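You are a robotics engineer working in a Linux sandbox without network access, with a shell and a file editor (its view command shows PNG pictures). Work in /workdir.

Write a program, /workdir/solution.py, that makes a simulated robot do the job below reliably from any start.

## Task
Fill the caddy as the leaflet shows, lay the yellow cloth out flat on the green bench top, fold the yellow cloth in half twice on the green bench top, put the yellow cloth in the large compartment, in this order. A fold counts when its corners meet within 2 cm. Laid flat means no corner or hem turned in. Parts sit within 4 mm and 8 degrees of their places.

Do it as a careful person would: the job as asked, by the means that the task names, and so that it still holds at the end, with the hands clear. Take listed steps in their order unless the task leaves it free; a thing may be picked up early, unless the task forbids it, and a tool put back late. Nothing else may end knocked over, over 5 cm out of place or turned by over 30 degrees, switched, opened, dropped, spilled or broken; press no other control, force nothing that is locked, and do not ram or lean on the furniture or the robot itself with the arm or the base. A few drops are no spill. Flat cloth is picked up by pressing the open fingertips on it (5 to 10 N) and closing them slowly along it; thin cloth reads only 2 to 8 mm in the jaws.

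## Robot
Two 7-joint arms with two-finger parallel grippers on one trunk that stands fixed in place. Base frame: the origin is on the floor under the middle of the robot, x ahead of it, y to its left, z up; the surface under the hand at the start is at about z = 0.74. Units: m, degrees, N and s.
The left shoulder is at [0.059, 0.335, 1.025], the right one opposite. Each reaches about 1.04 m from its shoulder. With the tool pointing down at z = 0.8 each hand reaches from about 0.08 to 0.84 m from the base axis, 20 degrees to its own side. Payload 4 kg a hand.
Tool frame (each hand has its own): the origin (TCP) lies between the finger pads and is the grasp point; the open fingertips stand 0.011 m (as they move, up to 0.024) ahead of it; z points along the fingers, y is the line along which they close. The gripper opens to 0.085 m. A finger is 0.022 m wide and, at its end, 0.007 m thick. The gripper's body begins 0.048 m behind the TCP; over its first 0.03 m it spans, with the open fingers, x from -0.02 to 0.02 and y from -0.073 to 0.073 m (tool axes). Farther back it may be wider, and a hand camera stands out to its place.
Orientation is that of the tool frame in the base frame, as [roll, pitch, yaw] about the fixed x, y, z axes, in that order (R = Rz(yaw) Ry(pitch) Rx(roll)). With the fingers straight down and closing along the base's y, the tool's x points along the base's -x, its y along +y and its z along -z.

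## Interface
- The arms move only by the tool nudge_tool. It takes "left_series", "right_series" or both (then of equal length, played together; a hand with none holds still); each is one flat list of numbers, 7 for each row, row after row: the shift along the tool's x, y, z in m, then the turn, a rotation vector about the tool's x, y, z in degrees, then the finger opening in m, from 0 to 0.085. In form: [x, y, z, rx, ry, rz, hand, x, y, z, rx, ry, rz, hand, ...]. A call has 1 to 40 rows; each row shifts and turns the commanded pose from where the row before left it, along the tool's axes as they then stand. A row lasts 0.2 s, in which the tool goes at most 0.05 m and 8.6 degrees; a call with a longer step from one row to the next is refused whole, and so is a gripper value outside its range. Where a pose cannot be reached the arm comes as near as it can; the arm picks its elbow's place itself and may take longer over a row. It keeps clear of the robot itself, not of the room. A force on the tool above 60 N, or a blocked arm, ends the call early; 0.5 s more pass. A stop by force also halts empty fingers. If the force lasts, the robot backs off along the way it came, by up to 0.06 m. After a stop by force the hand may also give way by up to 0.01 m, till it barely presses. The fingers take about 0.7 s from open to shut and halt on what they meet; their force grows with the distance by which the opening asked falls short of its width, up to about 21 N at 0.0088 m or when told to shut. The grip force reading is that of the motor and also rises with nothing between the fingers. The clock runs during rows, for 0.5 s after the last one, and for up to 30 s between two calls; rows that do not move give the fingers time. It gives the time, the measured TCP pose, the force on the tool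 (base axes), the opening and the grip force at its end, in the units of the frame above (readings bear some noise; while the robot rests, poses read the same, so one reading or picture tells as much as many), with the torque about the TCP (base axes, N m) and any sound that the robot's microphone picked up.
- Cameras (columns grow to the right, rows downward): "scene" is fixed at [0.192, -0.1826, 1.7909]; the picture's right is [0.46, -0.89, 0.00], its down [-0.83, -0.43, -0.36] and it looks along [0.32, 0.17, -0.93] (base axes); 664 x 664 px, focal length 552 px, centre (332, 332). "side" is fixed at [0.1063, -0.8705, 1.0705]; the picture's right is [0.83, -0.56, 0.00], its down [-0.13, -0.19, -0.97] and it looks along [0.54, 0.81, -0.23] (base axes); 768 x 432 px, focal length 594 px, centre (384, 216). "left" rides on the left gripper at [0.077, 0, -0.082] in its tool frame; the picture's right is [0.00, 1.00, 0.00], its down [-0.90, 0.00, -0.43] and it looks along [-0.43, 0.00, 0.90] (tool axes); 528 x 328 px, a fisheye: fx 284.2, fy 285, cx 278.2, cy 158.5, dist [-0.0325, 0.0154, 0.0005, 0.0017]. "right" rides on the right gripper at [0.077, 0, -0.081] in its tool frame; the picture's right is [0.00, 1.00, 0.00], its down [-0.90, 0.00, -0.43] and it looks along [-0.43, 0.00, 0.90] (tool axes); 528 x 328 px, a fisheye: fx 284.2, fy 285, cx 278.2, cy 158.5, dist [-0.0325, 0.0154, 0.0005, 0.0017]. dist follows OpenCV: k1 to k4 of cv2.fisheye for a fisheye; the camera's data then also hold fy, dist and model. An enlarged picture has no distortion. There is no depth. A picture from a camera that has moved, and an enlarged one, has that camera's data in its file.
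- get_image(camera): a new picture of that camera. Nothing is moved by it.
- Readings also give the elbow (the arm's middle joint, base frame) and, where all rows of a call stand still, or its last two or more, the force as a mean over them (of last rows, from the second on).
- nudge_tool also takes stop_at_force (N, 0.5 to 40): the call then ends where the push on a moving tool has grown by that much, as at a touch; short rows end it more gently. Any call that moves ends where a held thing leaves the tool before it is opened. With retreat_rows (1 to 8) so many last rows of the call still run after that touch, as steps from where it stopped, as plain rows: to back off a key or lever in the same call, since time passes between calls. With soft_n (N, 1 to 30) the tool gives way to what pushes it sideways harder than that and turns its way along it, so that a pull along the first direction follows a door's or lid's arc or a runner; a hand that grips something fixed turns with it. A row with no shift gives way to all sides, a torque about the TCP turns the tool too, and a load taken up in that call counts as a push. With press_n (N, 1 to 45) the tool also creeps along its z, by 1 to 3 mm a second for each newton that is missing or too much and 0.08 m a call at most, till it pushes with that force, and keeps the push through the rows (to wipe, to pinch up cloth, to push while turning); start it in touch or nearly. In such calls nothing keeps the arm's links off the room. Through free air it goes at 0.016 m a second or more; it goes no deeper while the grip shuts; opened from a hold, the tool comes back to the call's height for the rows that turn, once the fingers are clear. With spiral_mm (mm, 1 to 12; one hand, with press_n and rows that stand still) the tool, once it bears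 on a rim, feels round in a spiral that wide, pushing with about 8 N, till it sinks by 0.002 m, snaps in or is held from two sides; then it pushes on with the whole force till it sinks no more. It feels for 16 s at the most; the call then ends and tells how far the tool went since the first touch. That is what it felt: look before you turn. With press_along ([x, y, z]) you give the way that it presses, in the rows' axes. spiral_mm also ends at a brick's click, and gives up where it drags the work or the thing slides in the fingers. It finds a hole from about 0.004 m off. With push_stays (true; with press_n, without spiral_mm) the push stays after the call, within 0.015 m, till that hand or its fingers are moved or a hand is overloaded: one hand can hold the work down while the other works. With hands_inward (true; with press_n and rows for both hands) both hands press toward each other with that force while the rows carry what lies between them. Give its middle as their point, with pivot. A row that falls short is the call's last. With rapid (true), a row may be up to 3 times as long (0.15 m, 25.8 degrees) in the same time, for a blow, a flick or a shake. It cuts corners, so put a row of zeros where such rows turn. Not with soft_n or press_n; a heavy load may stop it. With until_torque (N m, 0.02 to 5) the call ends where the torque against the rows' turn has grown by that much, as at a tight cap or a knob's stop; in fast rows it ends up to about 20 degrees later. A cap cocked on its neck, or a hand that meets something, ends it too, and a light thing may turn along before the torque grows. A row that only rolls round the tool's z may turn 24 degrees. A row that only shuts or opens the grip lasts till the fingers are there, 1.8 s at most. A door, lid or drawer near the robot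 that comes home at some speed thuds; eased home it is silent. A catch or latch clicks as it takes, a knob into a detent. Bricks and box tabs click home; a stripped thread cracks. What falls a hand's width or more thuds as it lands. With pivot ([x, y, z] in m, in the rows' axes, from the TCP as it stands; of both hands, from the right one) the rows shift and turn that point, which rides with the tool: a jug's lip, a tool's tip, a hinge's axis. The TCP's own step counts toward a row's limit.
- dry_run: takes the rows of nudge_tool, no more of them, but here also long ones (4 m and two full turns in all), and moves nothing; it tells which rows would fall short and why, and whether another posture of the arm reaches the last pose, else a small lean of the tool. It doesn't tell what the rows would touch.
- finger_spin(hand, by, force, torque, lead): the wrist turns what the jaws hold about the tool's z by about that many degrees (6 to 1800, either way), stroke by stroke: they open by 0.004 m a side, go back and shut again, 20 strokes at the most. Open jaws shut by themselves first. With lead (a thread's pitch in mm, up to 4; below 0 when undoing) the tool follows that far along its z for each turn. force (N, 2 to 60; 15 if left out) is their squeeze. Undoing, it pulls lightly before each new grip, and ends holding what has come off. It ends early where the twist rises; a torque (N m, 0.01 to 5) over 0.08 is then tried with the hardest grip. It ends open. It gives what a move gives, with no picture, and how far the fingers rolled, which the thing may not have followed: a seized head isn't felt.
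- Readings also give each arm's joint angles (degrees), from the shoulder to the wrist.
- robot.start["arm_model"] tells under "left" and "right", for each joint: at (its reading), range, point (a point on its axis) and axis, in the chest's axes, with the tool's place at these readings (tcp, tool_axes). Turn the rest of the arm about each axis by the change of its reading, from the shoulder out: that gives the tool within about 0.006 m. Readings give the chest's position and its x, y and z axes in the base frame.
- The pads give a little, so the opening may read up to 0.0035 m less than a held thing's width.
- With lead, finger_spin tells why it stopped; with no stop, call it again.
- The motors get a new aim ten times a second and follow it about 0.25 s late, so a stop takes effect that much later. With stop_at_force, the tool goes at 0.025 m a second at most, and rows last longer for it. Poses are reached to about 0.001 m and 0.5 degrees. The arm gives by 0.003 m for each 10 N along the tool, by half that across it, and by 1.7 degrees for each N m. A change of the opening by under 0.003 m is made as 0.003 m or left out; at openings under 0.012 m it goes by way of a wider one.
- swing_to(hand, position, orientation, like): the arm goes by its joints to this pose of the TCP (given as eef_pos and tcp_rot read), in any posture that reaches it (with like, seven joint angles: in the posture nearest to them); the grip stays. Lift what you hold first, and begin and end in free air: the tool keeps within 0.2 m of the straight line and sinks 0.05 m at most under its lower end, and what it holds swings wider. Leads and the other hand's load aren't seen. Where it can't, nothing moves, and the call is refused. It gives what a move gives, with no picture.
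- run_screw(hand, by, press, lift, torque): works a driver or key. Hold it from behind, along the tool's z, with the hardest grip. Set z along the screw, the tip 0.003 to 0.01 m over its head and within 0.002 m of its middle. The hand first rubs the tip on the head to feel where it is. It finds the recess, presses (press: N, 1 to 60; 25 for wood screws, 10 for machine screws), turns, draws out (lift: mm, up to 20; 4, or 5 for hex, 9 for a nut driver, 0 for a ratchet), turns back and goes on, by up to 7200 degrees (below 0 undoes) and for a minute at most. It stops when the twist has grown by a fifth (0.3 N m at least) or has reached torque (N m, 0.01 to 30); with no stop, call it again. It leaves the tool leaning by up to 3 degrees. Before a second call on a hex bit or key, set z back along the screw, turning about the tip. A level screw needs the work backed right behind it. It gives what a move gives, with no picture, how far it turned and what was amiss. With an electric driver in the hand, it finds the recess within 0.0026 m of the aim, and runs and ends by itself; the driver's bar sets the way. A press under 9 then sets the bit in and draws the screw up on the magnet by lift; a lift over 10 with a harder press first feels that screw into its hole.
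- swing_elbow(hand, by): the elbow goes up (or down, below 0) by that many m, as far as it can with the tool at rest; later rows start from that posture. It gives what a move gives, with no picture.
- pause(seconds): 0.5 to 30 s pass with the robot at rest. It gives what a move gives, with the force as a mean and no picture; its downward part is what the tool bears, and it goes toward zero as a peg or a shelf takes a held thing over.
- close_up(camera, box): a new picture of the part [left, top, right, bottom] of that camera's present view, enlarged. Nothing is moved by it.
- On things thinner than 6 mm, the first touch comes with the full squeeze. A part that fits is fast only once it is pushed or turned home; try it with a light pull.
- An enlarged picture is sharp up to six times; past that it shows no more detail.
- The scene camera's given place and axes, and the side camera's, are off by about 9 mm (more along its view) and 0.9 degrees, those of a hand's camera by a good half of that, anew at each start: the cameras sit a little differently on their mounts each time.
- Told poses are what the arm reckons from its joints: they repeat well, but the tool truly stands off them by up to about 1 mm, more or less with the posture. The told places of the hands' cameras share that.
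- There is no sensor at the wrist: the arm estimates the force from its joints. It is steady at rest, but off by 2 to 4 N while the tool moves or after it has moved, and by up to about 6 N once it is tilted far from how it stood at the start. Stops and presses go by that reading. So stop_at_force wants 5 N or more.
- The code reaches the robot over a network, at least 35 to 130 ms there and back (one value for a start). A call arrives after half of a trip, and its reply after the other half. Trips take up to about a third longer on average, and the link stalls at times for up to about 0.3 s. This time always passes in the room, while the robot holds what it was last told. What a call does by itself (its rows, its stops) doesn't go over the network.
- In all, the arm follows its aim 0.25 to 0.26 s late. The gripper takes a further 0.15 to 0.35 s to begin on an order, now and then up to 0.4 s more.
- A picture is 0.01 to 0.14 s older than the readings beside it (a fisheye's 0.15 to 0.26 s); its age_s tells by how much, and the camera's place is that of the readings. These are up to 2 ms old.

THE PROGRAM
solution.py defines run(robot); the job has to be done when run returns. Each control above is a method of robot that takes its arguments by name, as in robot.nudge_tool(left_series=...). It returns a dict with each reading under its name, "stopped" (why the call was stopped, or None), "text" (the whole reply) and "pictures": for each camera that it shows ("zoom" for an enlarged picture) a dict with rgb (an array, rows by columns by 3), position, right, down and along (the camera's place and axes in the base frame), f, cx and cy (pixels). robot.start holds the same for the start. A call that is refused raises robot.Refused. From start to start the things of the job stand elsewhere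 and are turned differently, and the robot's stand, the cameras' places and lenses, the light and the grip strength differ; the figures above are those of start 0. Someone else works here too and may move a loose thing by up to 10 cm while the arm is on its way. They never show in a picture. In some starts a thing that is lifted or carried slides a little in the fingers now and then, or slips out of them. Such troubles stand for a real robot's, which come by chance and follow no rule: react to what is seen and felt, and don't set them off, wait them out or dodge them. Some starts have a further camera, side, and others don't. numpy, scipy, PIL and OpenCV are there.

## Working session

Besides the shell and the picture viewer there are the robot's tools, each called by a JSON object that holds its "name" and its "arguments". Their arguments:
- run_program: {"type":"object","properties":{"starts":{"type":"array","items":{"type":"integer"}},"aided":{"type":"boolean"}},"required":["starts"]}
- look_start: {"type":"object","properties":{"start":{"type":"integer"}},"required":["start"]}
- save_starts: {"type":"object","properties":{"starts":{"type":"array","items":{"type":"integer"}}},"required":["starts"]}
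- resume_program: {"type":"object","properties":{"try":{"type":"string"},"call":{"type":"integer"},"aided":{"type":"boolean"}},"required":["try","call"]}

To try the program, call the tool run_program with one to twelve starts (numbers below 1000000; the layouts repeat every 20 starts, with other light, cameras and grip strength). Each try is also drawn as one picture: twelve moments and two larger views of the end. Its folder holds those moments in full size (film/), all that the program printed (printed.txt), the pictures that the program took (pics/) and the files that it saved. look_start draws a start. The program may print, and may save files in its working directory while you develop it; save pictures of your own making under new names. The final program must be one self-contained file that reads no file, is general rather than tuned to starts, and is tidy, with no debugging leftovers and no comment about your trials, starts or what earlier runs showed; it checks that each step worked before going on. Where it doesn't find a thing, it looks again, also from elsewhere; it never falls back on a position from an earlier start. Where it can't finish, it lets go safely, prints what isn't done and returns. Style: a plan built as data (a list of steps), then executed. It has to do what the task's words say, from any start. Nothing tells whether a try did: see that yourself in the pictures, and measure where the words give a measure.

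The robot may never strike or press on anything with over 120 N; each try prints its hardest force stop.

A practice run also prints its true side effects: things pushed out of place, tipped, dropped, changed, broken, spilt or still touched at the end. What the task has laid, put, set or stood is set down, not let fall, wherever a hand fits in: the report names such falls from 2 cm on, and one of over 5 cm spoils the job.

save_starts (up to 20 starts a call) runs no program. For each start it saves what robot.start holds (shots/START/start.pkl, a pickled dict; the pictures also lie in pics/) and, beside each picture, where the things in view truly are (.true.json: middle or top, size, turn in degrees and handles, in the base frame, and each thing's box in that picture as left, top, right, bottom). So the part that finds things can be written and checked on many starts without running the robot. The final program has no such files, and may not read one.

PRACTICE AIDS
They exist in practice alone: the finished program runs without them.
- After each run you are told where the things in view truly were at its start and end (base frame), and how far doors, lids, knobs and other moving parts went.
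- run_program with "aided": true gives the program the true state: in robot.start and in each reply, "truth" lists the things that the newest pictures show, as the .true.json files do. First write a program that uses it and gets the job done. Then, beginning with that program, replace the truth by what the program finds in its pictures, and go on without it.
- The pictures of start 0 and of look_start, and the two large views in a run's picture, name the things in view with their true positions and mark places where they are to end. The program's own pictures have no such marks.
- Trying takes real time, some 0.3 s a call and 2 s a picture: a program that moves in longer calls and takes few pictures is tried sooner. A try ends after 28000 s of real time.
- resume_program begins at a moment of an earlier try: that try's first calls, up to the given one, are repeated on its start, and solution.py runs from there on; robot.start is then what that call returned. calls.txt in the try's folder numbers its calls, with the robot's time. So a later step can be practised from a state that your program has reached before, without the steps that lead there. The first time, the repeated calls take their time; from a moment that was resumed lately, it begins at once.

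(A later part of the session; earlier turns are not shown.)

```bash
cd /workdir/dev; cat src/50_workplace.py src/55_handling.py src/60_filling.py
```

```text
# ---------------------------------------------------------------- the arms at the bench

CRUISE = BENCH + 0.13


class Workplace:
    """The arms, their cameras and what these have shown of the bench."""

    def __init__(self, robot):
        self.rig = Rig(robot)
        self.arms = list(self.rig.arms.values())
        self.eyes = {arm: Eye(self.rig, arm) for arm in self.arms}
        self.bench = None

    @staticmethod
    def stations(arm, shift=(0.0, 0.0)):
        """Poses from which an arm sees its half of the bench, the inner one first."""
        targets = [at_height(np.add((0.5, arm.sign * y), shift), BENCH) for y in (0.16, 0.5)]
        return [viewing_pose(target, 0.47, arm.sign * 90, -16) for target in targets]

    def reach(self, arm, pose, **options):
        """Takes an empty hand to a pose, by the joints where rows cannot get it there."""
        for _ in range(2):
            if any(map(arm.can_run, arm.routes(pose, CRUISE))):
                stopped = self.rig.travel(arm, pose, CRUISE, **options)
            elif (joints := arm.posture(pose, 3)) is None:
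                raise Mishap(f"the {arm.side} arm does not reach {np.round(pose.pos, 3)}")
            else:
                self.rig.go(arm, arm.raised(arm.aim, CRUISE), **options)
                stopped = self.rig.swing(arm, pose, joints)
            if not stopped and length(arm.pose.pos - pose.pos) < 0.01:
                return
            if stopped and not let_slip(stopped):
                break
        raise Mishap(f"the {arm.side} hand did not get to {np.round(pose.pos, 3)}")

    def park(self, arm):
        """Takes a hand out of the way and eases its arm's posture."""
        home = Pose(arm.around(arm.sign * 47, 0.40, 1.02), arm.sign * 110)
        if length(arm.aim.pos - home.pos) > 0.02:
            self.reach(arm, home, speed=0.24)
        if arm.strained:
            log('  relax',arm.side,np.degrees(arm.joints).round())
            self.rig.swing(arm, home, arm.posture(home))

    def withdraw(self, arm):
        """Opens the fingers a little and draws them back from what they held."""
        self.rig.grip({arm: arm.width + 0.007}, 2)
        self.rig.go(arm, arm.aim.shifted(-0.045 * arm.aim.axes[:, 2]), speed=0.12)

    def put_down(self):
        """Lowers whatever a hand still holds till it rests, and lets go of it."""
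        for arm in self.arms:
            if arm.opening < 0.001 < arm.width:
                low = arm.aim.at(min(arm.aim.pos[2], BENCH + 0.03))
                log('put down',arm.side,arm.width)
                self.rig.feel(arm, low, low.pos[2])
                self.withdraw(arm)

    def retire(self):
        """Lets go and parks both arms; one that the other holds up goes after it."""
        self.put_down()
        for arm in self.arms + self.arms:
            try:
                self.park(arm)
            except Mishap as mishap:
                print(f"parking: {mishap}")
                log('MISHAP parking',mishap)

    def get_ready(self):
        """Brings the arms into a known posture, calibrates their cameras and finds everything on the bench."""
        views = []
        for arm in self.arms:
            outer = self.stations(arm)[1]
            self.rig.swing(arm, outer, arm.posture(outer))
        for arm, eye in self.eyes.items():
            shots, fingers = [], []
            for pose in self.stations(arm):
                self.reach(arm, pose, opening=WIDE_OPEN, still=3)
                shots.append((eye.picture(), arm.pose, arm.width))
                fingers += eye.finger_pictures()
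            eye.calibrate(fingers, [shot[0] for shot in shots])
            views += [eye.view(*shot) for shot in shots]
        self.bench = Bench(views)
        for arm in self.arms:
            arm.room = self.bench.hand_room

    def survey(self, shift=(0.0, 0.0), but=None):
        """Looks over the whole bench again; returns the views."""
        views = []
        for arm, eye in self.eyes.items():
            self.park(self.rig.other(arm))
            for pose in self.stations(arm, shift):
                self.reach(arm, pose, opening=WIDE_OPEN, still=3, speed=0.24)
                views.append(eye.look(None))
        self.bench.update(views, but)
        return views

    def sight_caddy(self):
        """Measures anew where the caddy stands; returns a view of it."""
        caddy = self.bench.caddy
        arm = self.rig.left if caddy.xy[1] > 0.0 else self.rig.right
        heading = arm.sign * 100 + wrap(caddy.yaw - arm.sign * 100, 180)
        for _ in range(2):
            view = self.look_at(arm, at_height(self.bench.caddy.xy, CADDY_TOP), 0.4, heading, None)
            found = fit_caddy([view], self.bench.caddy)
            log('caddy',found and offc(found))
            if found is not None:
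                self.bench.caddy = found
                break
            self.survey()
        return view

    def viewpoint(self, arm, target, distance, heading):
        """A pose from which an arm sees a target from above, with about this heading, or None."""
        options = itertools.product((0, 30, -30, 60, -60, 90, -90, 135, -135, 180), (0, -15, 12, 24, 36))
        for turn, pitch in sorted(options, key=lambda option: abs(option[0]) / 6 + abs(option[1] + 5)):
            pose = viewing_pose(target, distance, heading + turn, pitch)
            if arm.posture(pose, 10) is not None:
                return pose
        return None

    def look_at(self, arm, target, distance, heading, box=MIDDLE_BOX):
        pose = self.viewpoint(arm, target, distance, heading)
        if pose is None:
            raise Trouble(f"the {arm.side} hand cannot get a view of {np.round(target, 2)}")
        self.park(self.rig.other(arm))
        if arm.strained:
            self.park(arm)
        self.reach(arm, pose, opening=WIDE_OPEN, still=3, speed=0.24)
        return self.eyes[arm].look(box)
# ---------------------------------------------------------------- handling parts

@dataclass(frozen=True)
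class Grasp:
    """How a hand holds a part: pitched about the closing line, and `shift` off its middle toward the camera."""
    arm: Arm
    part: Part
    pitch: float
    shift: float

    def pose(self, spot, foot, roll=0.0):
        """The tool's pose for the part at a Spot that is turned like the hand's heading; `roll` tips it toward -y."""
        tips = [-self.shift, 0.0, self.part.tips + 0.008 * abs(toward(self.pitch)[1])]
        upright = with_tips_at(tips, 0.0, lean_toward((1.0, 0.0), self.pitch), self.part.gauge)
        turn = spin(spot.yaw) @ turn_matrix(np.radians([roll, 0.0, 0.0]))
        foot += abs(toward(roll)[1]) * self.part.size[1] / 2
        return Pose.from_axes(at_height(spot.xy, foot) + turn @ upright.pos, turn @ upright.axes)

    def centred(self, middle, heading, roll):
        """The tool's pose that has the part's middle at a point."""
        pose = self.pose(Spot(np.zeros(2), heading), 0.0, roll)
        return replace(pose, pos=middle - pose.axes @ self.solid(UP * self.part.size[2] / 2))

    def strain(self, spot, roll):
        """The wrist's angle when it stands the part at a Spot, or None if it cannot."""
        postures = [self.arm.posture(self.pose(spot, BENCH + height, roll)) for height in (0.0, 0.07)]
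        return None if any(joints is None for joints in postures) else float(np.degrees(postures[0][6]))

    def ways(self, spot, step, rolls=(0,)):
        """The turns of a Spot, `step` apart, at which it works, each with its roll and its wrist angle."""
        turned = [replace(spot, yaw=spot.yaw + turn) for turn in range(0, 360, step)]
        return [(way, roll, strain) for way in turned for roll in rolls if (strain := self.strain(way, roll)) is not None]

    def least_roll(self, spot, roll):
        """How much of a roll has to stay for the arm to reach a Spot."""
        return next((roll * share for share in (0.0, 0.3, 0.6) if self.strain(spot, roll * share) is not None), roll)

    def solid(self, points):
        """Points of the held part in the tool's frame."""
        pose = self.pose(Spot(np.zeros(2)), 0.0)
        return (points - pose.pos) @ pose.axes

    def fingers(self, spot, near, far):
        """Points of the ground under the fingers, between these distances from the part's middle line."""
        sides = np.outer((1, -1), np.linspace(near, far, 6)).ravel()
        return spot.place(block(np.array([-0.011, 0.0, 0.011]) - self.shift, sides, [0.0]))

    @property
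    def firm(self):
        """Whether the opening tells that the part is between the fingers."""
        slack = 0.0025 + 0.06 * self.part.gauge + self.part.doubt
        return self.arm.width > 0.005 and abs(self.arm.width - self.part.gauge) < slack


class Handler:
    """Grips, carries and sets down parts."""

    PITCHES = (0, 7, -7, 14, -14, 22, -22)

    def __init__(self, place):
        self.place, self.rig, self.bench = place, place.rig, place.bench

    def free_spots(self, part):
        """Spots on the open bench with room for a part and for fingers, those between the arms first."""
        near = np.array([0.48, 0.0])
        grid = block(np.arange(-0.3, 0.31, 0.03), np.arange(-0.39, 0.4, 0.03), [0.0])[:, :2] + near
        outline = block(np.linspace(-0.5, 0.5, 7) * part.size[0], np.array([-0.5, 0.5]) * part.size[1], [0.0])
        spots = []
        for yaw in (0,) if part.round else (0, 45, 90, 135):
            points = grid[:, None] + Spot(np.zeros(2), yaw).place(outline[:, :2])
            room = np.minimum(self.bench.room(points, but=part), self.bench.inset(points)).min(1)
            spots += [(length(xy - near) - 4 * min(gap, 0.06), Spot(xy, yaw)) for xy, gap in zip(grid, room) if gap > 0.03]
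        return [spot for _, spot in sorted(spots, key=lambda pair: pair[0])[:40]]

    def clasp(self, grasp):
        self.rig.grip({grasp.arm: min(grasp.part.size[1], grasp.arm.opening)}, 2)
        self.rig.grip({grasp.arm: 0.0})
        return grasp.firm

    def check_hold(self, grasp):
        if not grasp.firm:
            log('LOST',grasp.arm.width); show(grasp.arm); self.rig.robot.get_image(camera='scene'); log(tr(grasp.part))
            if grasp.arm.width < 0.001:
                self.place.withdraw(grasp.arm)
            self.bench.spots[grasp.part] = Spot(grasp.arm.pose.pos[:2], grasp.arm.pose.heading)
            raise Mishap("it slipped out of the fingers")

    def carry(self, grasp, spot, roll=0.0):
        """Carries the held part to just over a Spot."""
        arm = grasp.arm
        line = np.linspace(arm.aim.pos[:2], spot.xy, 20)
        height = 0.085 if self.bench.cloth.gap(line).min() < grasp.part.size[0] / 2 + 0.04 else 0.056
        goal = grasp.pose(spot, BENCH + 0.056, roll)
        level = grasp.pose(spot, BENCH + 0.056, grasp.least_roll(spot, roll))
        stopped = self.rig.travel(arm, level, level.pos[2] + height - 0.056, speed=0.12)
        self.check_hold(grasp)
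        stopped = stopped or self.rig.go(arm, goal, speed=0.12, still=2)
        self.check_hold(grasp)
        if stopped:
            raise Mishap("the hand did not get through with it")

    def set_down(self, grasp, spot, roll=0.0):
        arm, pose = grasp.arm, grasp.pose(spot, BENCH, roll)
        self.carry(grasp, spot, roll)
        self.rig.feel(arm, pose.shifted(-0.002 * UP), pose.pos[2])
        self.rig.bear_down(arm, [arm.aim] * (5 + int(grasp.part.doubt / 0.003)), 6)
        log('set',grasp.part.name,round((arm.pose.pos[2]-pose.pos[2])*1000,1),arm.force,arm.width)
        self.check_hold(grasp)
        self.place.withdraw(arm)
# ---------------------------------------------------------------- filling the caddy

@dataclass(frozen=True)
class Transfer:
    grasp: Grasp
    source: Spot
    goal: Spot
    roll: float
    seats: bool
    cost: float


class Filler(Handler):
    """Takes parts from the bench to their places in the caddy."""

    RELAY_COST = 10
    GOES = 14

    def __init__(self, place):
        super().__init__(place)
        self.retriever = Retriever(place)

    def fit(self, part):
        self.retriever.note_caddy()
        last = None
        for _ in range(self.GOES):
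            try:
                if part not in self.bench.spots:
                    self.retriever.retrieve(part, last)
                if self.attempt(part):
                    self.bench.seated.append(part)
                    return
            except Mishap as mishap:
                print(f"{part.name}: {mishap}")
                log('MISHAP',part.name,mishap)
                self.place.put_down()
                last = self.bench.spots.pop(part, None)
        raise Trouble(f"the {part.name} does not get into its place")

    def attempt(self, part):
        """Moves a part to its seat or to where the other hand can take it; tells whether it is seated."""
        transfer = self.plan(part)
        arm = transfer.grasp.arm
        self.examine(arm, part, transfer.source.yaw)
        transfer = self.plan(part)
        if transfer.grasp.arm is not arm:
            return False
        grasp = self.pick(transfer.grasp, transfer.source)
        if not transfer.seats:
            self.stand(grasp, transfer.goal)
            return False
        seat = self.sight_seat(grasp, transfer)
        if seat is None:
            self.stand(grasp, transfer.source)
            self.place.sight_caddy()
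            return False
        if not self.insert(grasp, seat, transfer.roll):
            log('MISHAP did not go home')
            self.rig.go(arm, arm.aim.shifted(0.03 * UP), speed=0.06)
            self.stand(grasp, transfer.source)
            return False
        return True

    def examine(self, arm, part, heading):
        """Measures from close by where a part stands."""
        for _ in range(3):
            guess = self.bench.spots[part]
            view = self.place.look_at(arm, at_height(guess.xy, BENCH + 0.02), 0.17 + 0.4 * part.size[0], heading)
            spot = self.bench.search([view], part, guess.xy, 0.2, 0.0015)
            if spot is None:
                raise Mishap("it is not where it was")
            fitted, share = fit_part(view, part, spot)
            self.bench.spots[part] = fitted if share > 0.6 else spot
            log('examine',part.name,round(share,2),off(part,fitted),off(part,spot))
            if share > 0.6 and length(spot.xy - guess.xy) < 0.04:
                return
        raise Mishap("it does not stand as it should")

    # ---- planning

    def finger_room(self, grasp, spot):
        side = grasp.part.size[1] / 2 + 0.015
        return float(self.bench.room(grasp.fingers(spot, side, side + 0.012), but=grasp.part).min())

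    def transfer(self, arm, part, source, goal, seats):
        """The easiest way for an arm to take a part from one Spot to another, or None."""
        step = 30 if part.round else 180
        shifts = (0.035, 0.06) if part is DIVIDER else (0.0,) if part.round else (0.0, 0.03)
        rolls = (0,) if not seats else (12, -12) if part is DIVIDER else (6, -6, 9, -9)
        best = None
        for pitch, shift in itertools.product(self.PITCHES, shifts):
            grasp, base = Grasp(arm, part, pitch, shift), abs(pitch) + 150 * (shift - shifts[0])
            goals = grasp.ways(goal, 180 if seats else step, rolls) if not best or base < best.cost else []
            goals = [(end, roll, last, abs(grasp.least_roll(end, roll))) for end, roll, last in goals]
            for start, _, first in grasp.ways(source, step) if goals else []:
                cramped = 1200 * np.clip(0.012 - self.finger_room(grasp, start), 0.0, 0.03)
                for end, roll, last, slant in goals:
                    cost = base + cramped + abs(roll) / 10 + slant * (30 if part is DIVIDER else 2.5)
                    cost += (abs(first - last) + abs(first) / 2) / 100
                    if not best or cost < best.cost:
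                        best = Transfer(grasp, start, end, roll, seats, cost)
        return best

    def plan(self, part):
        """A Transfer to the part's seat, or else to a Spot from which one is possible."""
        source, seat = self.bench.spots[part], part.seat_in(self.bench.caddy)
        arms = sorted(self.place.arms, key=lambda arm: length(arm.shoulder[:2] - seat.xy))
        options = [way for arm in arms if (way := self.transfer(arm, part, source, seat, True))]
        if all(way.cost > self.RELAY_COST for way in options):
            relays = (self.relay(arms, part, source, spot, seat) for spot in self.free_spots(part))
            options += itertools.islice(filter(None, relays), 3)
        if not options:
            raise Trouble(f"no hand can bring the {part.name} to its place")
        return min(options, key=lambda way: way.cost)

    def relay(self, arms, part, source, spot, seat):
        """The first of two Transfers that seat a part by way of a Spot, with the cost of both, or None."""
        second = self.transfer(arms[0], part, spot, seat, True)
        firsts = [way for arm in arms if second and (way := self.transfer(arm, part, source, spot, False))]
        first = min(firsts, key=lambda way: way.cost, default=None)
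        return first and replace(first, cost=first.cost + second.cost + self.RELAY_COST)

    # ---- handling

    def pick(self, grasp, spot):
        """Grips a part where it stands; returns the grasp as it turned out."""
        arm, part, pose = grasp.arm, grasp.part, grasp.pose(spot, BENCH)
        spare = np.clip(2 * self.finger_room(grasp, spot) + 0.02, 0.012, 0.03)
        above = pose.shifted((part.size[2] - part.tips + 0.015) * UP)
        self.place.reach(arm, above, opening=part.size[1] + spare, still=3)
        found, share = fit_part(self.place.eyes[arm].look(), part, spot, (20, 10, 4))
        log('pre',part.name,round(share,2),(spot.local(found.xy)*1000).round(1),off(part,found))
        if share < 0.35 or length(found.xy - spot.xy) > 0.006:
            raise Mishap("it is not where it was")
        blocked = self.rig.feel(arm, pose, pose.pos[2])
        if not blocked or arm.pose.pos[2] < pose.pos[2] + 0.003:
            self.rig.trim(arm, pose)
            if self.clasp(grasp):
                hand = Spot(spot.xy + (arm.pose.pos - pose.pos)[:2], spot.yaw)
                found, share = fit_part(self.place.eyes[arm].look(), part, hand, (14, 8, 4))
                log('picked',part.name,arm.side,grasp.pitch,arm.width,round(share,2),(hand.local(found.xy)*1000).round(1),off(part,found))
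                del self.bench.spots[part]
                return replace(grasp, shift=grasp.shift + (hand.local(found.xy)[0] if share > 0.4 else 0.0))
        self.place.withdraw(arm)
        raise Mishap("the fingers did not get hold of it")

    def stand(self, grasp, spot):
        self.set_down(grasp, spot)
        self.bench.spots[grasp.part] = spot

    def sight_seat(self, grasp, transfer):
        """Carries the part over its seat and looks at the caddy; returns the seat as it lies now, or None."""
        arm, views = grasp.arm, []
        self.carry(grasp, transfer.goal, transfer.roll)
        over = arm.aim
        for pose in (over.shifted(at_height(shift * toward(over.heading), 0.0)) for shift in (0.0, 0.04, -0.04)):
            if views and not arm.can_run([pose]):
                continue
            if views:
                self.rig.go(arm, pose, speed=0.1, still=2)
            views.append(self.place.eyes[arm].look(None, [grasp.solid(grasp.part.shape[0])]))
            caddy = fit_caddy(views, self.bench.caddy, (16, 8, 6, 3, 2))
            log('hover',caddy and offc(caddy), 'in hand',inhand(grasp),transfer.roll,grasp.least_roll(transfer.goal,transfer.roll))
            if caddy is not None:
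                self.bench.caddy, seat = caddy, grasp.part.seat_in(caddy)
                return replace(seat, yaw=transfer.goal.yaw + wrap(seat.yaw - transfer.goal.yaw, 180))
        return None

    def insert(self, grasp, seat, roll):
        """Dips the part's low edge into the seat, slides it against the seat's side and rights it there.

        Returns whether it is home; if not, it is in the hand.
        """
        arm, part = grasp.arm, grasp.part
        side, last = np.sign(roll), grasp.least_roll(seat, roll)
        home = grasp.pose(seat, CADDY_FLOOR, last)

        def pose(x, y, tilt, foot):
            return grasp.pose(replace(seat, xy=seat.place([x, side * y])), foot, tilt)

        sweep = 0.0 if part.round else 0.0025
        entry = pose(sweep, 0.0025, roll, CADDY_FLOOR)
        self.rig.go(arm, entry.at(arm.aim.pos[2]), speed=0.05)
        self.rig.feel(arm, entry.shifted((part.rim - 0.004) * UP), entry.pos[2] + part.rim)
        self.check_hold(grasp)
        foot = CADDY_FLOOR + arm.pose.pos[2] - entry.pos[2]
        rows = (0, 2, 7, 9, 15, 21, 24, 30)
        course = np.array([(sweep, 0.0025, roll), (sweep, 0.0025, roll), (-sweep, 0.0025, roll), (0, 0.0025, roll),
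                           (0, -0.0028, roll), (0, -0.002, last), (0, 0, last), (0, 0, last)])
        steps = np.array([np.interp(range(rows[-1]), rows, values) for values in course.T]).T
        self.rig.bear_down(arm, [pose(*step, foot) for step in steps], 6)
        if arm.pose.pos[2] > home.pos[2] + 0.0015:
            self.rig.bear_down(arm, [arm.aim] * 8, 9)
        log('foot',round((foot-CADDY_FLOOR)*1000,1),'left',round((arm.pose.pos[2]-home.pos[2])*1000,1),arm.force,inhand(grasp))
        self.check_hold(grasp)
        if arm.pose.pos[2] > home.pos[2] + 0.009:
            return False
        rise = self.feel_top(grasp, home)
        self.rig.robot.get_image(camera=arm.side)
        t=tr(part); c=truth('wooden caddy'); log('SEATED',part.name,'rise',round(rise*1000,1),t and ((Spot(np.array(c['centre'][:2]),c['yaw']).local(t['centre'])-part.seat[:2])*1000).round(1),t and round((t['centre'][2]-part.size[2]/2-CADDY_FLOOR)*1000),t and t.get('tilt'),'caddy',offc(self.bench.caddy))
        if abs(rise) < 0.0025:
            return True
        self.rig.grip({arm: part.size[1] + 0.012})
        self.rig.feel(arm, home.shifted(rise * UP), home.pos[2] + rise)
        self.clasp(grasp)
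        self.check_hold(grasp)
        return False

    def feel_top(self, grasp, home):
        """Lets go and taps the part's top with the shut fingers; returns how far above its place that is."""
        arm, part = grasp.arm, grasp.part
        tap = home.shifted((part.size[2] - part.tips + fingertip(0.0) - fingertip(part.gauge)) * UP)
        self.rig.grip({arm: arm.width + 0.007}, 2)
        self.rig.go(arm, tap.shifted(0.018 * UP), speed=0.08)
        self.rig.grip({arm: 0.0})
        self.rig.feel(arm, tap.shifted(-0.005 * UP), tap.pos[2])
        rise = arm.pose.pos[2] - tap.pos[2]
        self.rig.go(arm, tap.shifted(0.02 * UP), speed=0.08)
        return rise
```

```bash
cd /workdir/dev; cat src/20_camera.py; sed -n 1,110p src/30_sight.py; cat t_curl.py; ls ../runs | tail -30 | tr '\n' ' '
```

```text
# ---------------------------------------------------------------- cameras

class View:
    """A picture with its camera; `mount` corrects the told pose (shift and turn, in the camera's axes)."""

    def __init__(self, picture, mount=np.zeros(6)):
        self.picture = picture
        self.rgb = picture["rgb"]
        told = np.array([picture["right"], picture["down"], picture["along"]]).T
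        left, _, right = np.linalg.svd(told)
        self.told_axes, self.told_origin = left @ right, np.array(picture["position"], float)
        self.focal = np.array([picture["f"], picture.get("fy", picture["f"])])
        self.centre = np.array([picture["cx"], picture["cy"]]) - 0.5
        self.fisheye = picture.get("dist") if picture.get("model") == "fisheye" else None
        self.remount(mount)

    def remount(self, mount):
        self.origin = self.told_origin + self.told_axes @ mount[:3]
        self.axes = self.told_axes @ turn_matrix(mount[3:])
        return self

    def _stretch(self, angle):
        return 1 + sum(k * angle ** (2 * n + 2) for n, k in enumerate(self.fisheye))

    def project(self, points):
        local = (np.asarray(points) - self.origin) @ self.axes
        flat = local[..., :2] / np.maximum(local[..., 2:], 1e-3)
        if self.fisheye is not None:
            radius = length(flat)[..., None] + 1e-9
            angle = np.arctan(radius)
            flat = flat * angle * self._stretch(angle) / radius
        return flat * self.focal + self.centre

    def rays(self, pixels):
        flat = (np.asarray(pixels, float) - self.centre) / self.focal
        if self.fisheye is not None:
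            radius = length(flat)[..., None] + 1e-9
            angle = radius
            for _ in range(5):
                angle = radius / self._stretch(angle)
            flat = flat * np.tan(angle) / radius
        return at_height(flat, 1.0) @ self.axes.T

    def on_level(self, pixels, z):
        rays = self.rays(pixels)
        return self.origin + rays * (z - self.origin[2]) / np.minimum(rays[..., 2:], -1e-3)

    def contains(self, pixels, border=3):
        size = np.array(self.rgb.shape[1::-1])
        return np.all((pixels >= border) & (pixels <= size - 1 - border), axis=-1)


def sample(image, pixels):
    """Bilinear samples of an image at (column, row) positions."""
    flat = np.asarray(pixels, np.float32).reshape(-1, 2)
    padded = np.resize(flat, (-(-len(flat) // 512), 512, 2))
    values = cv2.remap(image, padded, None, cv2.INTER_LINEAR, borderMode=cv2.BORDER_CONSTANT)
    return values.reshape(-1, *image.shape[2:])[:len(flat)].reshape(np.shape(pixels)[:-1] + image.shape[2:])


def snap_to_edges(view, image, points, tangents, inward, reach):
    """Finds, near each model point, the step up of `image` toward `inward`.

    Returns the pixels found, the picture's normals there and the steepness of each step.
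    """
    pixels = view.project(points)
    along = unit(view.project(points + 1e-3 * tangents) - pixels)
    normals = across(along)
    normals *= np.sign(np.sum(normals * (view.project(points + 1e-3 * inward) - pixels), -1))[:, None]
    offsets = np.arange(-np.ceil(reach) - 2, np.ceil(reach) + 2.1, 0.5)
    grid = pixels[:, None] + offsets[:, None] * normals[:, None]
    profiles = np.mean([sample(image, grid + slide * along[:, None]) for slide in (-2, -1, 0, 1, 2)], axis=0)
    slope = ndimage.gaussian_filter1d(profiles, 1.3, axis=1, order=1, mode="nearest")
    peaks = (slope >= np.roll(slope, 1, 1)) & (slope >= np.roll(slope, -1, 1)) & (np.abs(offsets) <= reach)
    best = np.argmax(np.where(peaks, slope, 0) * np.exp(-0.5 * (offsets / reach) ** 2), axis=1)
    best = np.clip(best, 1, len(offsets) - 2)
    rows = np.arange(len(points))
    before, top, after = (slope[rows, best + k] for k in (-1, 0, 1))
    fine = np.clip(0.25 * (before - after) / np.minimum(before - 2 * top + after, -1e-9), -0.5, 0.5)
    seen = peaks[rows, best] & view.contains(grid[:, 0]) & view.contains(grid[:, -1])
    return pixels + (offsets[best] + fine)[:, None] * normals, normals, np.where(seen, 2 * top, 0.0)
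def align(pairings, guess, moved, reach, stiffness=0.0):
    """Refines parameters so that model edges fall on the edges found.

    `pairings` holds (view, model points, pixels, normals, weights); `moved(x, view, points)` projects the model.
    Returns the parameters and how far each edge point is still off.
    """
    def misses(x):
        return np.concatenate([np.sum((moved(x, view, points) - pixels) * normals, -1) * weights
                               for view, points, pixels, normals, weights in pairings])

    result = least_squares(lambda x: np.concatenate([misses(x), (x - guess) * np.maximum(stiffness, 1e-3)]), guess,
                           loss="cauchy", f_scale=max(0.4, reach / 6), x_scale=0.01, max_nfev=15)
    return result.x, np.abs(misses(result.x))


CAMERA_PLACE = np.array([0.077, 0.0, -0.081])
CAMERA_AXES = {"right": [0.0, 1.0, 0.0], "down": [-0.9028, 0.0, -0.4301], "along": [-0.4301, 0.0, 0.9028]}
MIDDLE_BOX = (130, 0, 426, 296)
FINGER_BOXES = {-1: (70, 180, 218, 328), 1: (338, 180, 486, 328)}
# Edges of the wide open finger pad on the tool's +y side: two ends in mm, the brighter side, samples.
PAD_EDGES = (
    ((10.89, 44.40, -24.32), (11.07, 44.31, 5.68), (0, 1, 0), 16),
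    ((10.89, 49.54, -24.32), (11.01, 49.44, -4.32), (0, -1, 0), 10),
    ((10.88, 45.20, -25.88), (10.88, 48.20, -25.88), (0, 0, 1), 6),
    ((-11.11, 42.80, -24.18), (-10.94, 42.79, 4.82), (0, -1, 0), 16),
    ((-5.90, 42.50, 10.79), (6.10, 42.49, 10.71), (0, -1, 0), 8),
)


def edge_model(edges):
    """Points, tangents and brighter sides along straight edges that are given in mm."""
    rows = [(point / 1000, unit(np.subtract(end, start)), bright)
            for start, end, bright, count in edges for point in np.linspace(start, end, count)]
    return np.array(rows).transpose(1, 0, 2)


def find_mount(pictures):
    """How a hand camera sits on its mount, from pictures [(side of the finger, picture)] of its own pads."""
    shots = []
    for side, picture in pictures:
        view = View({**picture, **CAMERA_AXES, "position": CAMERA_PLACE})
        shots.append((view, 16 * np.sqrt(view.rgb.astype(np.float32).mean(-1)), edge_model(PAD_EDGES) * [1, side, 1]))
    shifts = block(*(np.arange(-span, span, step) for span, step in ((0.012, 8e-4), (0.012, 8e-4), (0.022, 0.002))))
    scores = 0.0
    for view, image, (points, tangents, bright) in shots:
        soft, pixels = cv2.GaussianBlur(image, (0, 0), 2.5), view.project(points)
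        normals = across(unit(view.project(points + 1e-3 * tangents) - pixels))
        normals *= 4 * np.sign(np.sum(normals * (view.project(points + 1e-3 * bright) - pixels), -1))[:, None]
        moved = view.project(points - (shifts @ view.axes.T)[:, None])
        scores = scores + np.clip(sample(soft, moved + normals) - sample(soft, moved - normals), -25, 25).sum(1)
    mount = np.concatenate([shifts[np.argmax(scores)], np.zeros(3)])
    for reach in (10, 6, 3, 2):
        pairings = []
        for view, image, model in shots:
            pixels, normals, steps = snap_to_edges(view.remount(mount), image, *model, reach)
            pairings.append((view, model[0], pixels, normals, steps > 2))
        mount, _ = align(pairings, mount, lambda x, view, points: view.remount(x).project(points), reach, 20.0)
    return mount


def hand_blocks(opening):
    """Convex lumps, in the tool frame, that cover the fingers and the gripper's body."""
    half, tip = opening / 2, fingertip(opening)
    yield block((-0.032, 0.032), (-0.04, 0.04), (-0.075, -0.067))
    for mirror in ([1, 1, 1], [1, -1, 1]):
        pad = block((-0.012, 0.012), (half - 0.001, half + 0.008), (tip - 0.04, tip + 0.001))
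        back = block((-0.012, 0.012), (half, half + 0.016), (tip - 0.045, tip - 0.009))
        knuckle = block((-0.015, 0.015), (half - 0.002, half + 0.034), (tip - 0.06, tip - 0.038))
        root = block((-0.02, 0.02), (0.002, 0.05), (-0.07,))
        yield from (np.vstack([pad, back]) * mirror, np.vstack([knuckle, root]) * mirror)


class HandView(View):
    """A hand camera's view: `tint` has its colours as shares of the bench's green, `clear` is 0 on the hand."""

    def __init__(self, picture, mount, green, pose, lumps):
        super().__init__({**picture, "position": pose.pos + pose.axes @ CAMERA_PLACE}, mount)
        self.tint = (self.rgb + np.float32(4)) / green
        self.clear = np.ones(self.rgb.shape[:2], np.float32)
        self.hide(pose.pos + lump @ pose.axes.T for lump in lumps)

    def hide(self, lumps):
        """Blanks out convex lumps, each given by points on it."""
        for lump in lumps:
            cv2.fillConvexPoly(self.clear, cv2.convexHull(np.int32(np.round(self.project(lump)))), 0.0)

    def sees(self, points):
        pixels, ahead = self.project(points), unit(points - self.origin) @ self.axes[:, 2]
        return self.contains(pixels) & (sample(self.clear, pixels) > 0.99) & (ahead > 0.3)

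    def redness(self, green_weight):
        return self.tint[..., 0] - green_weight * self.tint[..., 1]

    def green_at(self, points):
        tint = sample(self.tint, self.project(points))
        return tint[..., 0] < 1.16 * tint[..., 1]


class Eye:
    """A hand's camera."""

    def __init__(self, rig, arm):
        self.robot, self.arm = rig.robot, arm
        self.mount, self.green = np.zeros(6), None

    def picture(self, box=None):
        if box is None:
            return self.robot.get_image(camera=self.arm.side)["pictures"][self.arm.side]
        return self.robot.close_up(camera=self.arm.side, box=[float(v) for v in box])["pictures"]["zoom"]

import pickle,sys,glob,re,numpy as np
from lib import *
rows=[]
for d in sorted(sum((glob.glob('/workdir/runs/'+a) for a in ('145*','135*','125*','120*')),[])):
    try: S,M=pickle.load(open(d+'/sheets.pkl','rb'))
    except Exception: continue
    L=open(d+'/log.txt').read().splitlines(); acts={}; last=None
    for l in L:
        m=re.search(r'SEE (\d+)',l)
        if m: last=int(m[1])
        m=re.match(r'\[\d+\] (wipe|pair|toss|fetch|fold 1)',l)
        if m: acts[last]=m[1]
    for i,a in acts.items():
        if a!='fold 1' or i+1>=len(S) or not S[i]['truth'] or not S[i+1]['truth']: continue
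        c=np.array(S[i]['truth']['own_corners']); e=np.array(S[i+1]['truth']['own_corners'])
        if length(e-c).max()<0.02: continue
        wiped=[0]*4; k=i-1
        while k>=0 and acts.get(k)=='wipe':
            for m in M:
                if S[k]['n']<=m[0]<S[k+1]['n']:
                    for p,v in m[1]:
                        j=np.argmin(length(c[:,:2]-(p-0.07*v)))
                        if length(c[j,:2]-(p-0.07*v))<0.04: wiped[j]+=1
            k-=1
        pinched=[0]*4
        if k>=0:
            c0=np.array(S[k]['truth']['own_corners'])
            for m in M:
                if S[k]['n']<=m[0]<S[k+1]['n']:
                    for p,v in m[1]:
                        j=np.argmin(length(c0[:,:2]-(p-0.034*v)))
                        if length(c0[j,:2]-(p-0.034*v))<0.02: pinched[j]=1
        # reach of each tip from the middle
        mid=bounding(S[i]['line'])[0].xy
        inn=np.int32(1000*(CLOTH_SIDE/np.sqrt(2)-length(c[:,:2]-mid)))
        part=[min((j for j in range(4) if j!=k),key=lambda j:length(e[j]-e[k])) for k in range(4)]
        mid2=bounding(S[i+1]['line'])[0].xy
        inn2=np.int32(1000*(CLOTH_SIDE*np.hypot(.5,.25)-length(e[:,:2]-mid2)))
        print(d[14:],i,' | '.join('%s%s z%2d in%2d > z%2d in%2d'%('P' if pinched[j] else '-','W'*wiped[j] or '-',round((c[j,2]-.74)*1000),inn[j],round((e[j,2]-.74)*1000),inn2[j]) for j in range(4)),'xy',[int(1000*length((e[j]-e[part[j]])[:2])) for j in range(4)])
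        rows+=[(j%2,pinched[j],wiped[j]>0,(c[j,2]-.74)*1000,inn[j]) for j in range(4)]
R=np.array(rows,float)
for key in itertools.product((0,1),repeat=3):
    r=R[(R[:,:3]==key).all(1)]
    if len(r): print('odd,pinched,wiped',key,len(r),'z',np.percentile(r[:,3],(10,50,90)).round(),'in',np.percentile(r[:,4],(10,50,90)).round())
135_start142 135_start143 135_start144 135_start145 135_start146 135_start147 136_start46 137_start46 138_start46 139_start46 140_start46 141_start46 142_start46 143_start46 144_start46 145_start148 145_start149 145_start150 145_start151 145_start152 145_start153 145_start154 145_start155 145_start156 145_start157 145_start158 145_start159 146_start154 147_start154 148_start154 
```

```bash
cd /workdir/dev; sed -n 175,320p src/40_things.py; grep -n "" ../runs/*start156/log.txt | sed -n 1,14p | cut -c1-220
```

```text
    x, share = fit_outline(view, part, [*spot.xy, np.radians(spot.yaw)],
                           lambda x, points: spot_of(x).place(points) + BENCH * UP, reaches, (0, 0, 1.0))
    return spot_of(x), share


def make_out(view, part, guess):
    """How a part lies near a guess: (the part as it lies, its Spot, how well its outline and its colours fit)."""
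    options = []
    for lie in (part, part.fallen(1)) + (() if part is DIVIDER else (part.fallen(2),)):
        chart = Chart([view], BENCH + lie.size[2] - 0.003, guess.xy, lie.size[0] / 2 + 0.03, 0.001)
        faces = [(likeness(chart, colour, 0.0015), block(np.linspace(-0.2, 0.2, 7) * lie.size[0], [y * lie.size[1]], [0.0]))
                 for colour, y in zip((part.colour, part.colour, part.underside, part.underside)[lie.quarters:], (0.22, -0.33))]
        for turn in range(0, 360, 360 if lie.quarters != 1 else 30 if part.round else 180):
            spot, share = fit_part(view, lie, replace(guess, yaw=guess.yaw + turn), (24, 14, 8, 4, 3))
            spot = spot if share > 0.3 else replace(guess, yaw=guess.yaw + turn)
            options.append((lie, spot, share, np.mean([chart.read(like, spot.place(line)) for like, line in faces])))
    log('  make_out',[(o[0].quarters,round(o[1].yaw),round(o[2],2),round(float(o[3]),2)) for o in sorted(options,key=lambda o:-o[2]-2*o[3])[:4]])
    return max(options, key=lambda option: option[2] + 2 * option[3])


LEAFLET_TOP = BENCH + 0.27


class Patch:
    """A flat outline on the bench, which may be empty."""

    def __init__(self, chart, mask):
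        self.chart, self.gaps = chart, chart.gaps(mask) - 1.0

    def gap(self, points):
        return self.chart.read(self.gaps, points) + 1.0

    def middle(self, otherwise):
        """The point that lies deepest in it."""
        deepest = np.unravel_index(np.argmin(self.gaps), self.gaps.shape)
        return self.chart.points[deepest] if self.gaps[deepest] < -1.0 else otherwise


class Bench:
    """What is known of the bench top and of the things on it."""

    def __init__(self, views):
        chart = Chart(views, BENCH, (0.62, 0.0), np.array([0.55, 0.9]), 0.003)
        greens = chart.outlines(chart.opened(is_green(chart), 0.012))
        if not greens or area(greens[0]) < 0.2:
            raise Trouble("the green bench top is not in sight")
        self.top, self.size = bounding(np.vstack([line for line in greens if area(line) > 0.02]))
        self.reach = np.abs(spin(self.top.yaw)[:2, :2]) @ self.size / 2 + 0.02
        white = (chart.red > 0.15) & (chart.red < 0.45) & (chart.blue > 0.0) & (chart.light > -0.35)
        sheets = [line for line in chart.outlines(chart.opened(white & (self.inset(chart.points) > 0.015), 0.007))
                  if area(line) > 0.002]
        self.leaflet = Patch(chart, chart.filled(hull(np.vstack(sheets))) if sheets else np.zeros_like(white))
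        self.caddy, self.cloth = None, None
        self.spots, self.seated = {}, []        # the parts that stand on the bench, and those that are in their places
        self.update(views)

    def update(self, views, but=None):
        """Finds the caddy, the cloth and the loose parts, leaving out one, anew in views of the whole bench."""
        self.caddy = find_caddy(views, self.top.xy, self.reach, self.leaflet) if self.caddy is None else (
            fit_caddy(views, self.caddy) or find_caddy(views, self.top.xy, self.reach, self.leaflet))
        if self.caddy is None:
            raise Trouble("the caddy is not in sight")
        chart = Chart(views, BENCH + 0.01, self.top.xy, self.reach, 0.0025)
        self.cloth = Patch(chart, is_yellow(chart) & (self.inset(chart.points) > 0) & (self.leaflet.gap(chart.points) > 0.004))
        self.spots = {}
        for part in PARTS:
            if part is not but and part not in self.seated:
                if (spot := self.search(views, part, self.top.xy, self.reach, 0.0025)) is not None:
                    self.spots[part] = spot

    def inset(self, points):
        """How far points lie within the bench's edges."""
        return -self.top.gap(points, self.size)

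    def left_end(self):
        """The middle of the bench's left end, as a Spot that points out."""
        turn = max((0, 90, 180, 270), key=lambda turn: toward(self.top.yaw + turn)[1])
        return Spot(self.top.place(toward(turn) * self.size / 2), self.top.yaw + turn)

    def sight_end(self, views, near):
        """Measures anew where the bench's left end lies, if the views show it near a point."""
        end = self.left_end()
        end = replace(end, xy=end.place([0.0, end.local(near)[1]]))
        chart = Chart(views, BENCH, end.xy, 0.13, 0.001)
        lines = end.place(block(np.arange(-0.0145, 0.015, 0.001), np.arange(-0.11, 0.11, 0.002), [0.0])).reshape(30, -1, 3)
        green, seen, cloth = (chart.read(mask, lines) for mask in (is_green(chart), chart.seen, is_yellow(chart)))
        clean = (green[0] > 0.5) & (green[-1] < 0.5) & (seen.min(0) > 0.5) & (cloth.max(0) < 0.5)
        if clean.sum() > 5:
            shift = 0.001 * np.median(green.sum(0)[clean]) - 0.015
            self.top = replace(self.top, xy=self.top.xy + shift * toward(end.yaw))
            log('  end shift',round(shift*1000,1),int(clean.sum()),'err',(t:=truth('bench')) and round(1000*(self.left_end().xy[1]-t['top'][1]-0.65),1))

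    def room(self, points, but=None):
        """The distance from points to the nearest thing, leaving out one part or the cloth."""
        gaps = [self.leaflet.gap(points), self.caddy.gap(points, CADDY_SIZE)]
        gaps += [spot.gap(points, part.size) for part, spot in self.spots.items() if part is not but]
        return np.min(gaps + ([] if but is self.cloth else [self.cloth.gap(points)]), axis=0)

    def height(self, points):
        """How high above the bench the known things stand at these points."""
        gap = self.caddy.gap(points, CADDY_SIZE)
        within = np.where(self.compartment_room(points) > 0, CADDY_FLOOR, CADDY_FLOOR + TIN.rim)
        heights = [np.where(gap < -CADDY_WALL - 0.002, within - BENCH, (gap < 0.002) * (CADDY_TOP - BENCH)),
                   0.012 * (self.cloth.gap(points) < 0)]
        heights += [(spot.gap(points, part.size) < 0.002) * part.size[2] for part, spot in self.spots.items()]
        heights += [(part.seat_in(self.caddy).gap(points, part.size) < 0.001) * (part.size[2] + CADDY_FLOOR - BENCH)
                    for part in self.seated]
        return np.max(heights, axis=0)

    def compartment_room(self, points):
        """How far points lie within the large compartment."""
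        return -replace(self.caddy, xy=self.caddy.place(COMPARTMENT[0])).gap(points, COMPARTMENT[1])

    def hand_room(self, pose):
        """How far a hand in this pose keeps from the leaflet, which leans back."""
        centres, radii = pose.pos + HAND_BALLS[:, :3] @ pose.axes.T, HAND_BALLS[:, 3]
        gaps = self.leaflet.gap(centres - np.outer(centres[:, 2] - BENCH, [0.35, 0.0, 0.0]))
        return float(np.min(np.maximum(gaps, centres[:, 2] - LEAFLET_TOP) - radii))

    def search(self, views, part, centre, reach, cell):
        """The Spot on the open bench top that looks most like a part, or None."""
        chart = Chart(views, BENCH + part.size[2] - 0.004, centre, reach, cell)
        like = likeness(chart, part.colour, 0.0025 if part.bristles else 0.001)
        like *= (self.inset(chart.points) > -0.02) & (self.leaflet.gap(chart.points) > 0) & ~is_yellow(chart)
        like *= self.caddy.gap(chart.points, CADDY_SIZE) > 0.002
        foreign = np.float32(~is_green(chart) & ~is_yellow(chart) & (self.inset(chart.points) > 0))
        core = np.maximum(np.subtract(part.size[:2], 0.01), 0.006)
        step = 180 if part.round else 3 if part is DIVIDER else 10
        score, spot = chart.best_fit(like, -0.6 * np.maximum(like, 0.7 * foreign), core, (0.014, 0.026), step)
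        return spot if score > 0.3 else None

    def strays(self, views, centre, reach, cell):
        """Outlines of what lies on the bench and is none of the known things, the largest first."""
        caddy = block(*(np.linspace(-0.5, 0.5, 5) * (side + 0.006) for side in CADDY_SIZE), (BENCH, CADDY_TOP + 0.002))
        lumps = [self.caddy.place(caddy)]
        lumps += [part.seat_in(self.caddy).place(1.1 * part.shape[0]) + CADDY_FLOOR * UP for part in self.seated]
        lumps += [spot.place(1.1 * part.shape[0]) + BENCH * UP for part, spot in self.spots.items()]
        for view in views:
            view.hide(lumps)
            pixels = np.dstack(np.meshgrid(*map(np.arange, view.clear.shape[::-1])))
            view.clear *= self.inset(view.on_level(pixels, BENCH)) > 0.012
        chart = Chart(views, BENCH + 0.02, centre, reach, cell)
        foreign = chart.seen & ~is_green(chart) & ~is_yellow(chart) & (self.leaflet.gap(chart.points) > 0.005)
        return [line for line in chart.outlines(chart.opened(foreign, 0.006)) if area(line) > 0.0002]
1:[0] STEP look over the bench 0
2:[23] STEP put the divider in its place 18
3:[35] caddy ([0.4, 0.2], 0.59)
4:[40] examine divider 0.97 ([-0.1, 0.0], 0.5) ([-7.3, -0.2], 0.0)
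5:[44] pre divider 0.99 [ 0.1 -0.5] ([-0.2, 0.5], 0.5)
6:[52] picked divider right 0 0.008 0.86 [-0.7  1. ] ([-0.1, -0.6], 0.3)
7:[61] hover None in hand [0.5, 0.9, 21.3, 20] 12 0.0
8:[62] hover None in hand [1.0, 0.5, 21.7, 20] 12 0.0
9:[65] hover None in hand [0.4, 0.1, 21.6, 20] 12 0.0
10:[78] set divider 11.8 [-0.88 -1.32  4.32] 0.008
11:[88]   relax right [-93.  32. -74.  93.  32.  80.  85.]
12:[96] caddy None
13:[125] caddy ([0.2, 0.3], 0.3)
14:[130] examine divider 0.96 ([-0.5, -0.3], -0.4) ([-2.6, -0.2], -1.0)
```

```bash
cd /workdir/dev; sed -n 110,211p src/30_sight.py; cat sub.py; cat t_flip.py | head -30; cat fake.py | head -40
```

```text
    def finger_pictures(self):
        return [(side, self.picture(box)) for side, box in FINGER_BOXES.items()]

    def calibrate(self, finger_pictures, bench_pictures):
        self.mount = find_mount(finger_pictures)
        colours = np.concatenate([cv2.blur(picture["rgb"], (3, 3)).reshape(-1, 3) for picture in bench_pictures])
        green = (colours[:, 1] > 1.1 * colours[:, 0]) & (colours[:, 1] > 1.05 * colours[:, 2]) & (colours[:, 1] > 40)
        if green.mean() < 0.03:
            raise Trouble("the green bench top is not in sight")
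        self.green = np.median(colours[green], axis=0).astype(np.float32) + 4

    def view(self, picture, pose, opening, held=()):
        return HandView(picture, self.mount, self.green, pose, [*hand_blocks(opening), *held])

    def look(self, box=MIDDLE_BOX, held=()):
        return self.view(self.picture(box), self.arm.pose, self.arm.width, held)


def viewing_pose(target, distance, heading, pitch=0.0):
    """The pose in which the hand's camera has the target in the middle of the free part of its picture."""
    pose = Pose(np.zeros(3), heading, lean_toward(toward(heading), pitch))
    return pose.shifted(target - pose.axes @ (distance * unit([-0.3, 0.0, 0.95]) + CAMERA_PLACE))


class Chart:
    """Views laid onto a level plane, each cell from the view that shows it best; columns run along x.

    `red` and `blue` are log ratios to green and `light` is the log brightness; all are zero on the bare bench.
    """

    def __init__(self, views, z, centre, reach, cell):
        self.cell, self.corner = cell, np.asarray(centre)[:2] - reach
        columns, rows = np.int32(np.broadcast_to(reach, 2) * 2 / cell) + 1
        self.points = self.corner + cell * np.dstack(np.meshgrid(np.arange(columns), np.arange(rows)))
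        self.tint = np.ones((rows, columns, 3), np.float32)
        best, points = np.zeros((rows, columns)), at_height(self.points, z)
        for view in views:
            merit = unit(view.origin - points)[..., 2] * view.sees(points) * view.focal[0] ** 0.1
            soft = cv2.GaussianBlur(view.tint, (0, 0), max(0.5, 0.4 * cell * view.focal[0] / (view.origin[2] - z)))
            self.tint[merit > best] = sample(soft, view.project(points))[merit > best]
            best = np.maximum(best, merit)
        self.seen = best > 0
        self.red, self.blue, self.light = self.tones(0.7)

    def tones(self, blur, haze=1e-3):
        """Red, blue and light; a `haze` over the picture drowns the grain of its dark parts."""
        red, green, blue = np.log(cv2.GaussianBlur(self.tint, (0, 0), blur) + haze).transpose(2, 0, 1)
        return red - green, blue - green, green

    def cells(self, points):
        return (np.asarray(points)[..., :2] - self.corner) / self.cell

    def read(self, layer, points):
        return sample(np.float32(layer), self.cells(points))

    def outlines(self, mask):
        """The outlines of a mask's patches in base coordinates, the largest first."""
        found, _ = cv2.findContours(np.uint8(mask), cv2.RETR_EXTERNAL, cv2.CHAIN_APPROX_NONE)
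        return [self.corner + self.cell * line[:, 0] for line in sorted(found, key=cv2.contourArea, reverse=True)]

    def filled(self, outline):
        return cv2.fillPoly(np.zeros(self.seen.shape, np.uint8), [np.int32(np.round(self.cells(outline)))], 1) > 0

    def gaps(self, mask):
        """The distance from each cell to the mask, below zero inside it."""
        outside, inside = (cv2.distanceTransform(np.uint8(part), cv2.DIST_L2, 5) for part in (~mask, mask))
        return np.clip(outside - inside, -2000, 2000) * self.cell

    def opened(self, mask, width):
        size = int(width / self.cell) | 1
        disc = cv2.getStructuringElement(cv2.MORPH_ELLIPSE, (size, size))
        return cv2.morphologyEx(np.uint8(mask), cv2.MORPH_OPEN, disc) > 0

    def best_fit(self, inside, around, size, margin, step):
        """The score and Spot of the rectangle with the most `inside` evidence in it and `around` evidence about it."""
        half = int((np.hypot(*size[:2]) / 2 + margin[1]) / self.cell) + 1
        offsets = self.cell * np.dstack(np.meshgrid(*[np.arange(-half, half + 1)] * 2))
        best = (-np.inf, None)
        for yaw in np.arange(0, 180, step):
            gap = Spot(np.zeros(2), yaw).gap(offsets, size)
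            zones = ((inside, gap < 0), (around, (gap > margin[0]) & (gap < margin[1])))
            score = sum(cv2.filter2D(np.float32(evidence), -1, np.float32(zone / zone.sum()),
                                     borderType=cv2.BORDER_CONSTANT) for evidence, zone in zones)
            peak = np.unravel_index(np.argmax(score), score.shape)
            if score[peak] > best[0]:
                best = (float(score[peak]), Spot(self.points[peak], float(yaw)))
        return best


def bounding(outline):
    """The Spot of the least rectangle round an outline, turned along its length, and its size."""
    centre, size, yaw = cv2.minAreaRect(np.float32(outline))
    return Spot(np.array(centre), yaw if size[0] >= size[1] else yaw + 90), np.array([max(size), min(size)])


def hull(points):
    return cv2.convexHull(np.float32(points))[:, 0].astype(float)


def area(outline):
    return cv2.contourArea(np.float32(outline))
def sub(p,*pairs):
    s=open(p).read()
    for a,b in pairs:
        assert a in s,(p,a)
        s=s.replace(a,b)
    open(p,'w').write(s)
def between(p,a,b,new):
    s=open(p).read(); i=s.index(a); j=s.index(b,i+1) if b else len(s)
    open(p,'w').write(s[:i]+new+s[j:])
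from fake import *
import sys
lib.log=lambda *a: None
for i in map(int,sys.argv[1:]):
    p=place_of(i); p.bench.seated=list(PARTS); F=Folder(p); t=time.time()
    for a in p.arms:
        home=Pose(a.around(a.sign*47,0.40,1.02),a.sign*110); a.aim=a.pose=home; a.joints=a.posture(home)
    got=[]
    F.slide=lambda m: got.append(m)
    try: F.slide_to_end(Spot(F.home,90.0+20))
    except Spoilt as e: print(i,e); continue
    m=got[-1]; g=Spot(m.lane.xy,p.bench.left_end().yaw); f=F.plan_flip(g)
    out=f'{i} goal {m.lane.xy.round(2)} slide f{m.holds[0].facing} p{m.holds[0].pitch} flip f{f.holds[0].facing} p{f.holds[0].pitch} t{time.time()-t:.1f}'
    for hand in (1,-1):
        t=time.time(); F.hand=hand; q=Spot(g.place([-0.073,0]),g.yaw-45*hand+180)
        F.quarter=lambda:(q,None)
        try:
            F.slide_to_caddy(); m=got[-1]
            turn=wrap(m.lane.yaw-bearing(m.holds[0].nip.inward)); b=Spot(m.lane.xy,q.yaw+turn); w=F.plan_tow(b.place([-0.1036,0]),toward(b.yaw))
            out+=f' | berth {m.lane.xy.round(2)} turn {turn:.0f} p{m.holds[0].pitch} tow {w.holds[0].arm.side[0]} p{w.holds[0].pitch} bend {wrap(w.lane.yaw-b.yaw):.0f} rel {wrap(w.lane.yaw-p.bench.caddy.yaw):.0f} t{time.time()-t:.1f}'
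        except Spoilt as e: out+=' | '+str(e)
    print(out,flush=True)
"""Offline: a Workplace with a kinematic fake robot, for the planner."""
from t_survey import *
import time,lib
def bench_of(i):
    f=f'/workdir/dev/cache/b{i}.pkl'
    if not os.path.exists(f):
        d=sorted(glob.glob(f'/workdir/runs/03[5678]_start{i}'))[-1]; _,S,eyes,views=load(d); b=Bench(views); b.spots={}
        os.makedirs('/workdir/dev/cache',exist_ok=True); pickle.dump(b,open(f,'wb'))
    return pickle.load(open(f,'rb'))
class R:
    def __init__(s,i): s.start=pickle.load(open(f'/workdir/shots/{i}/start.pkl','rb'))
def place_of(i):
    p=Workplace(R(i)); p.bench=bench_of(i); p.bench.seated=[]
    for a in p.arms: a.room=p.bench.hand_room
    return p
```

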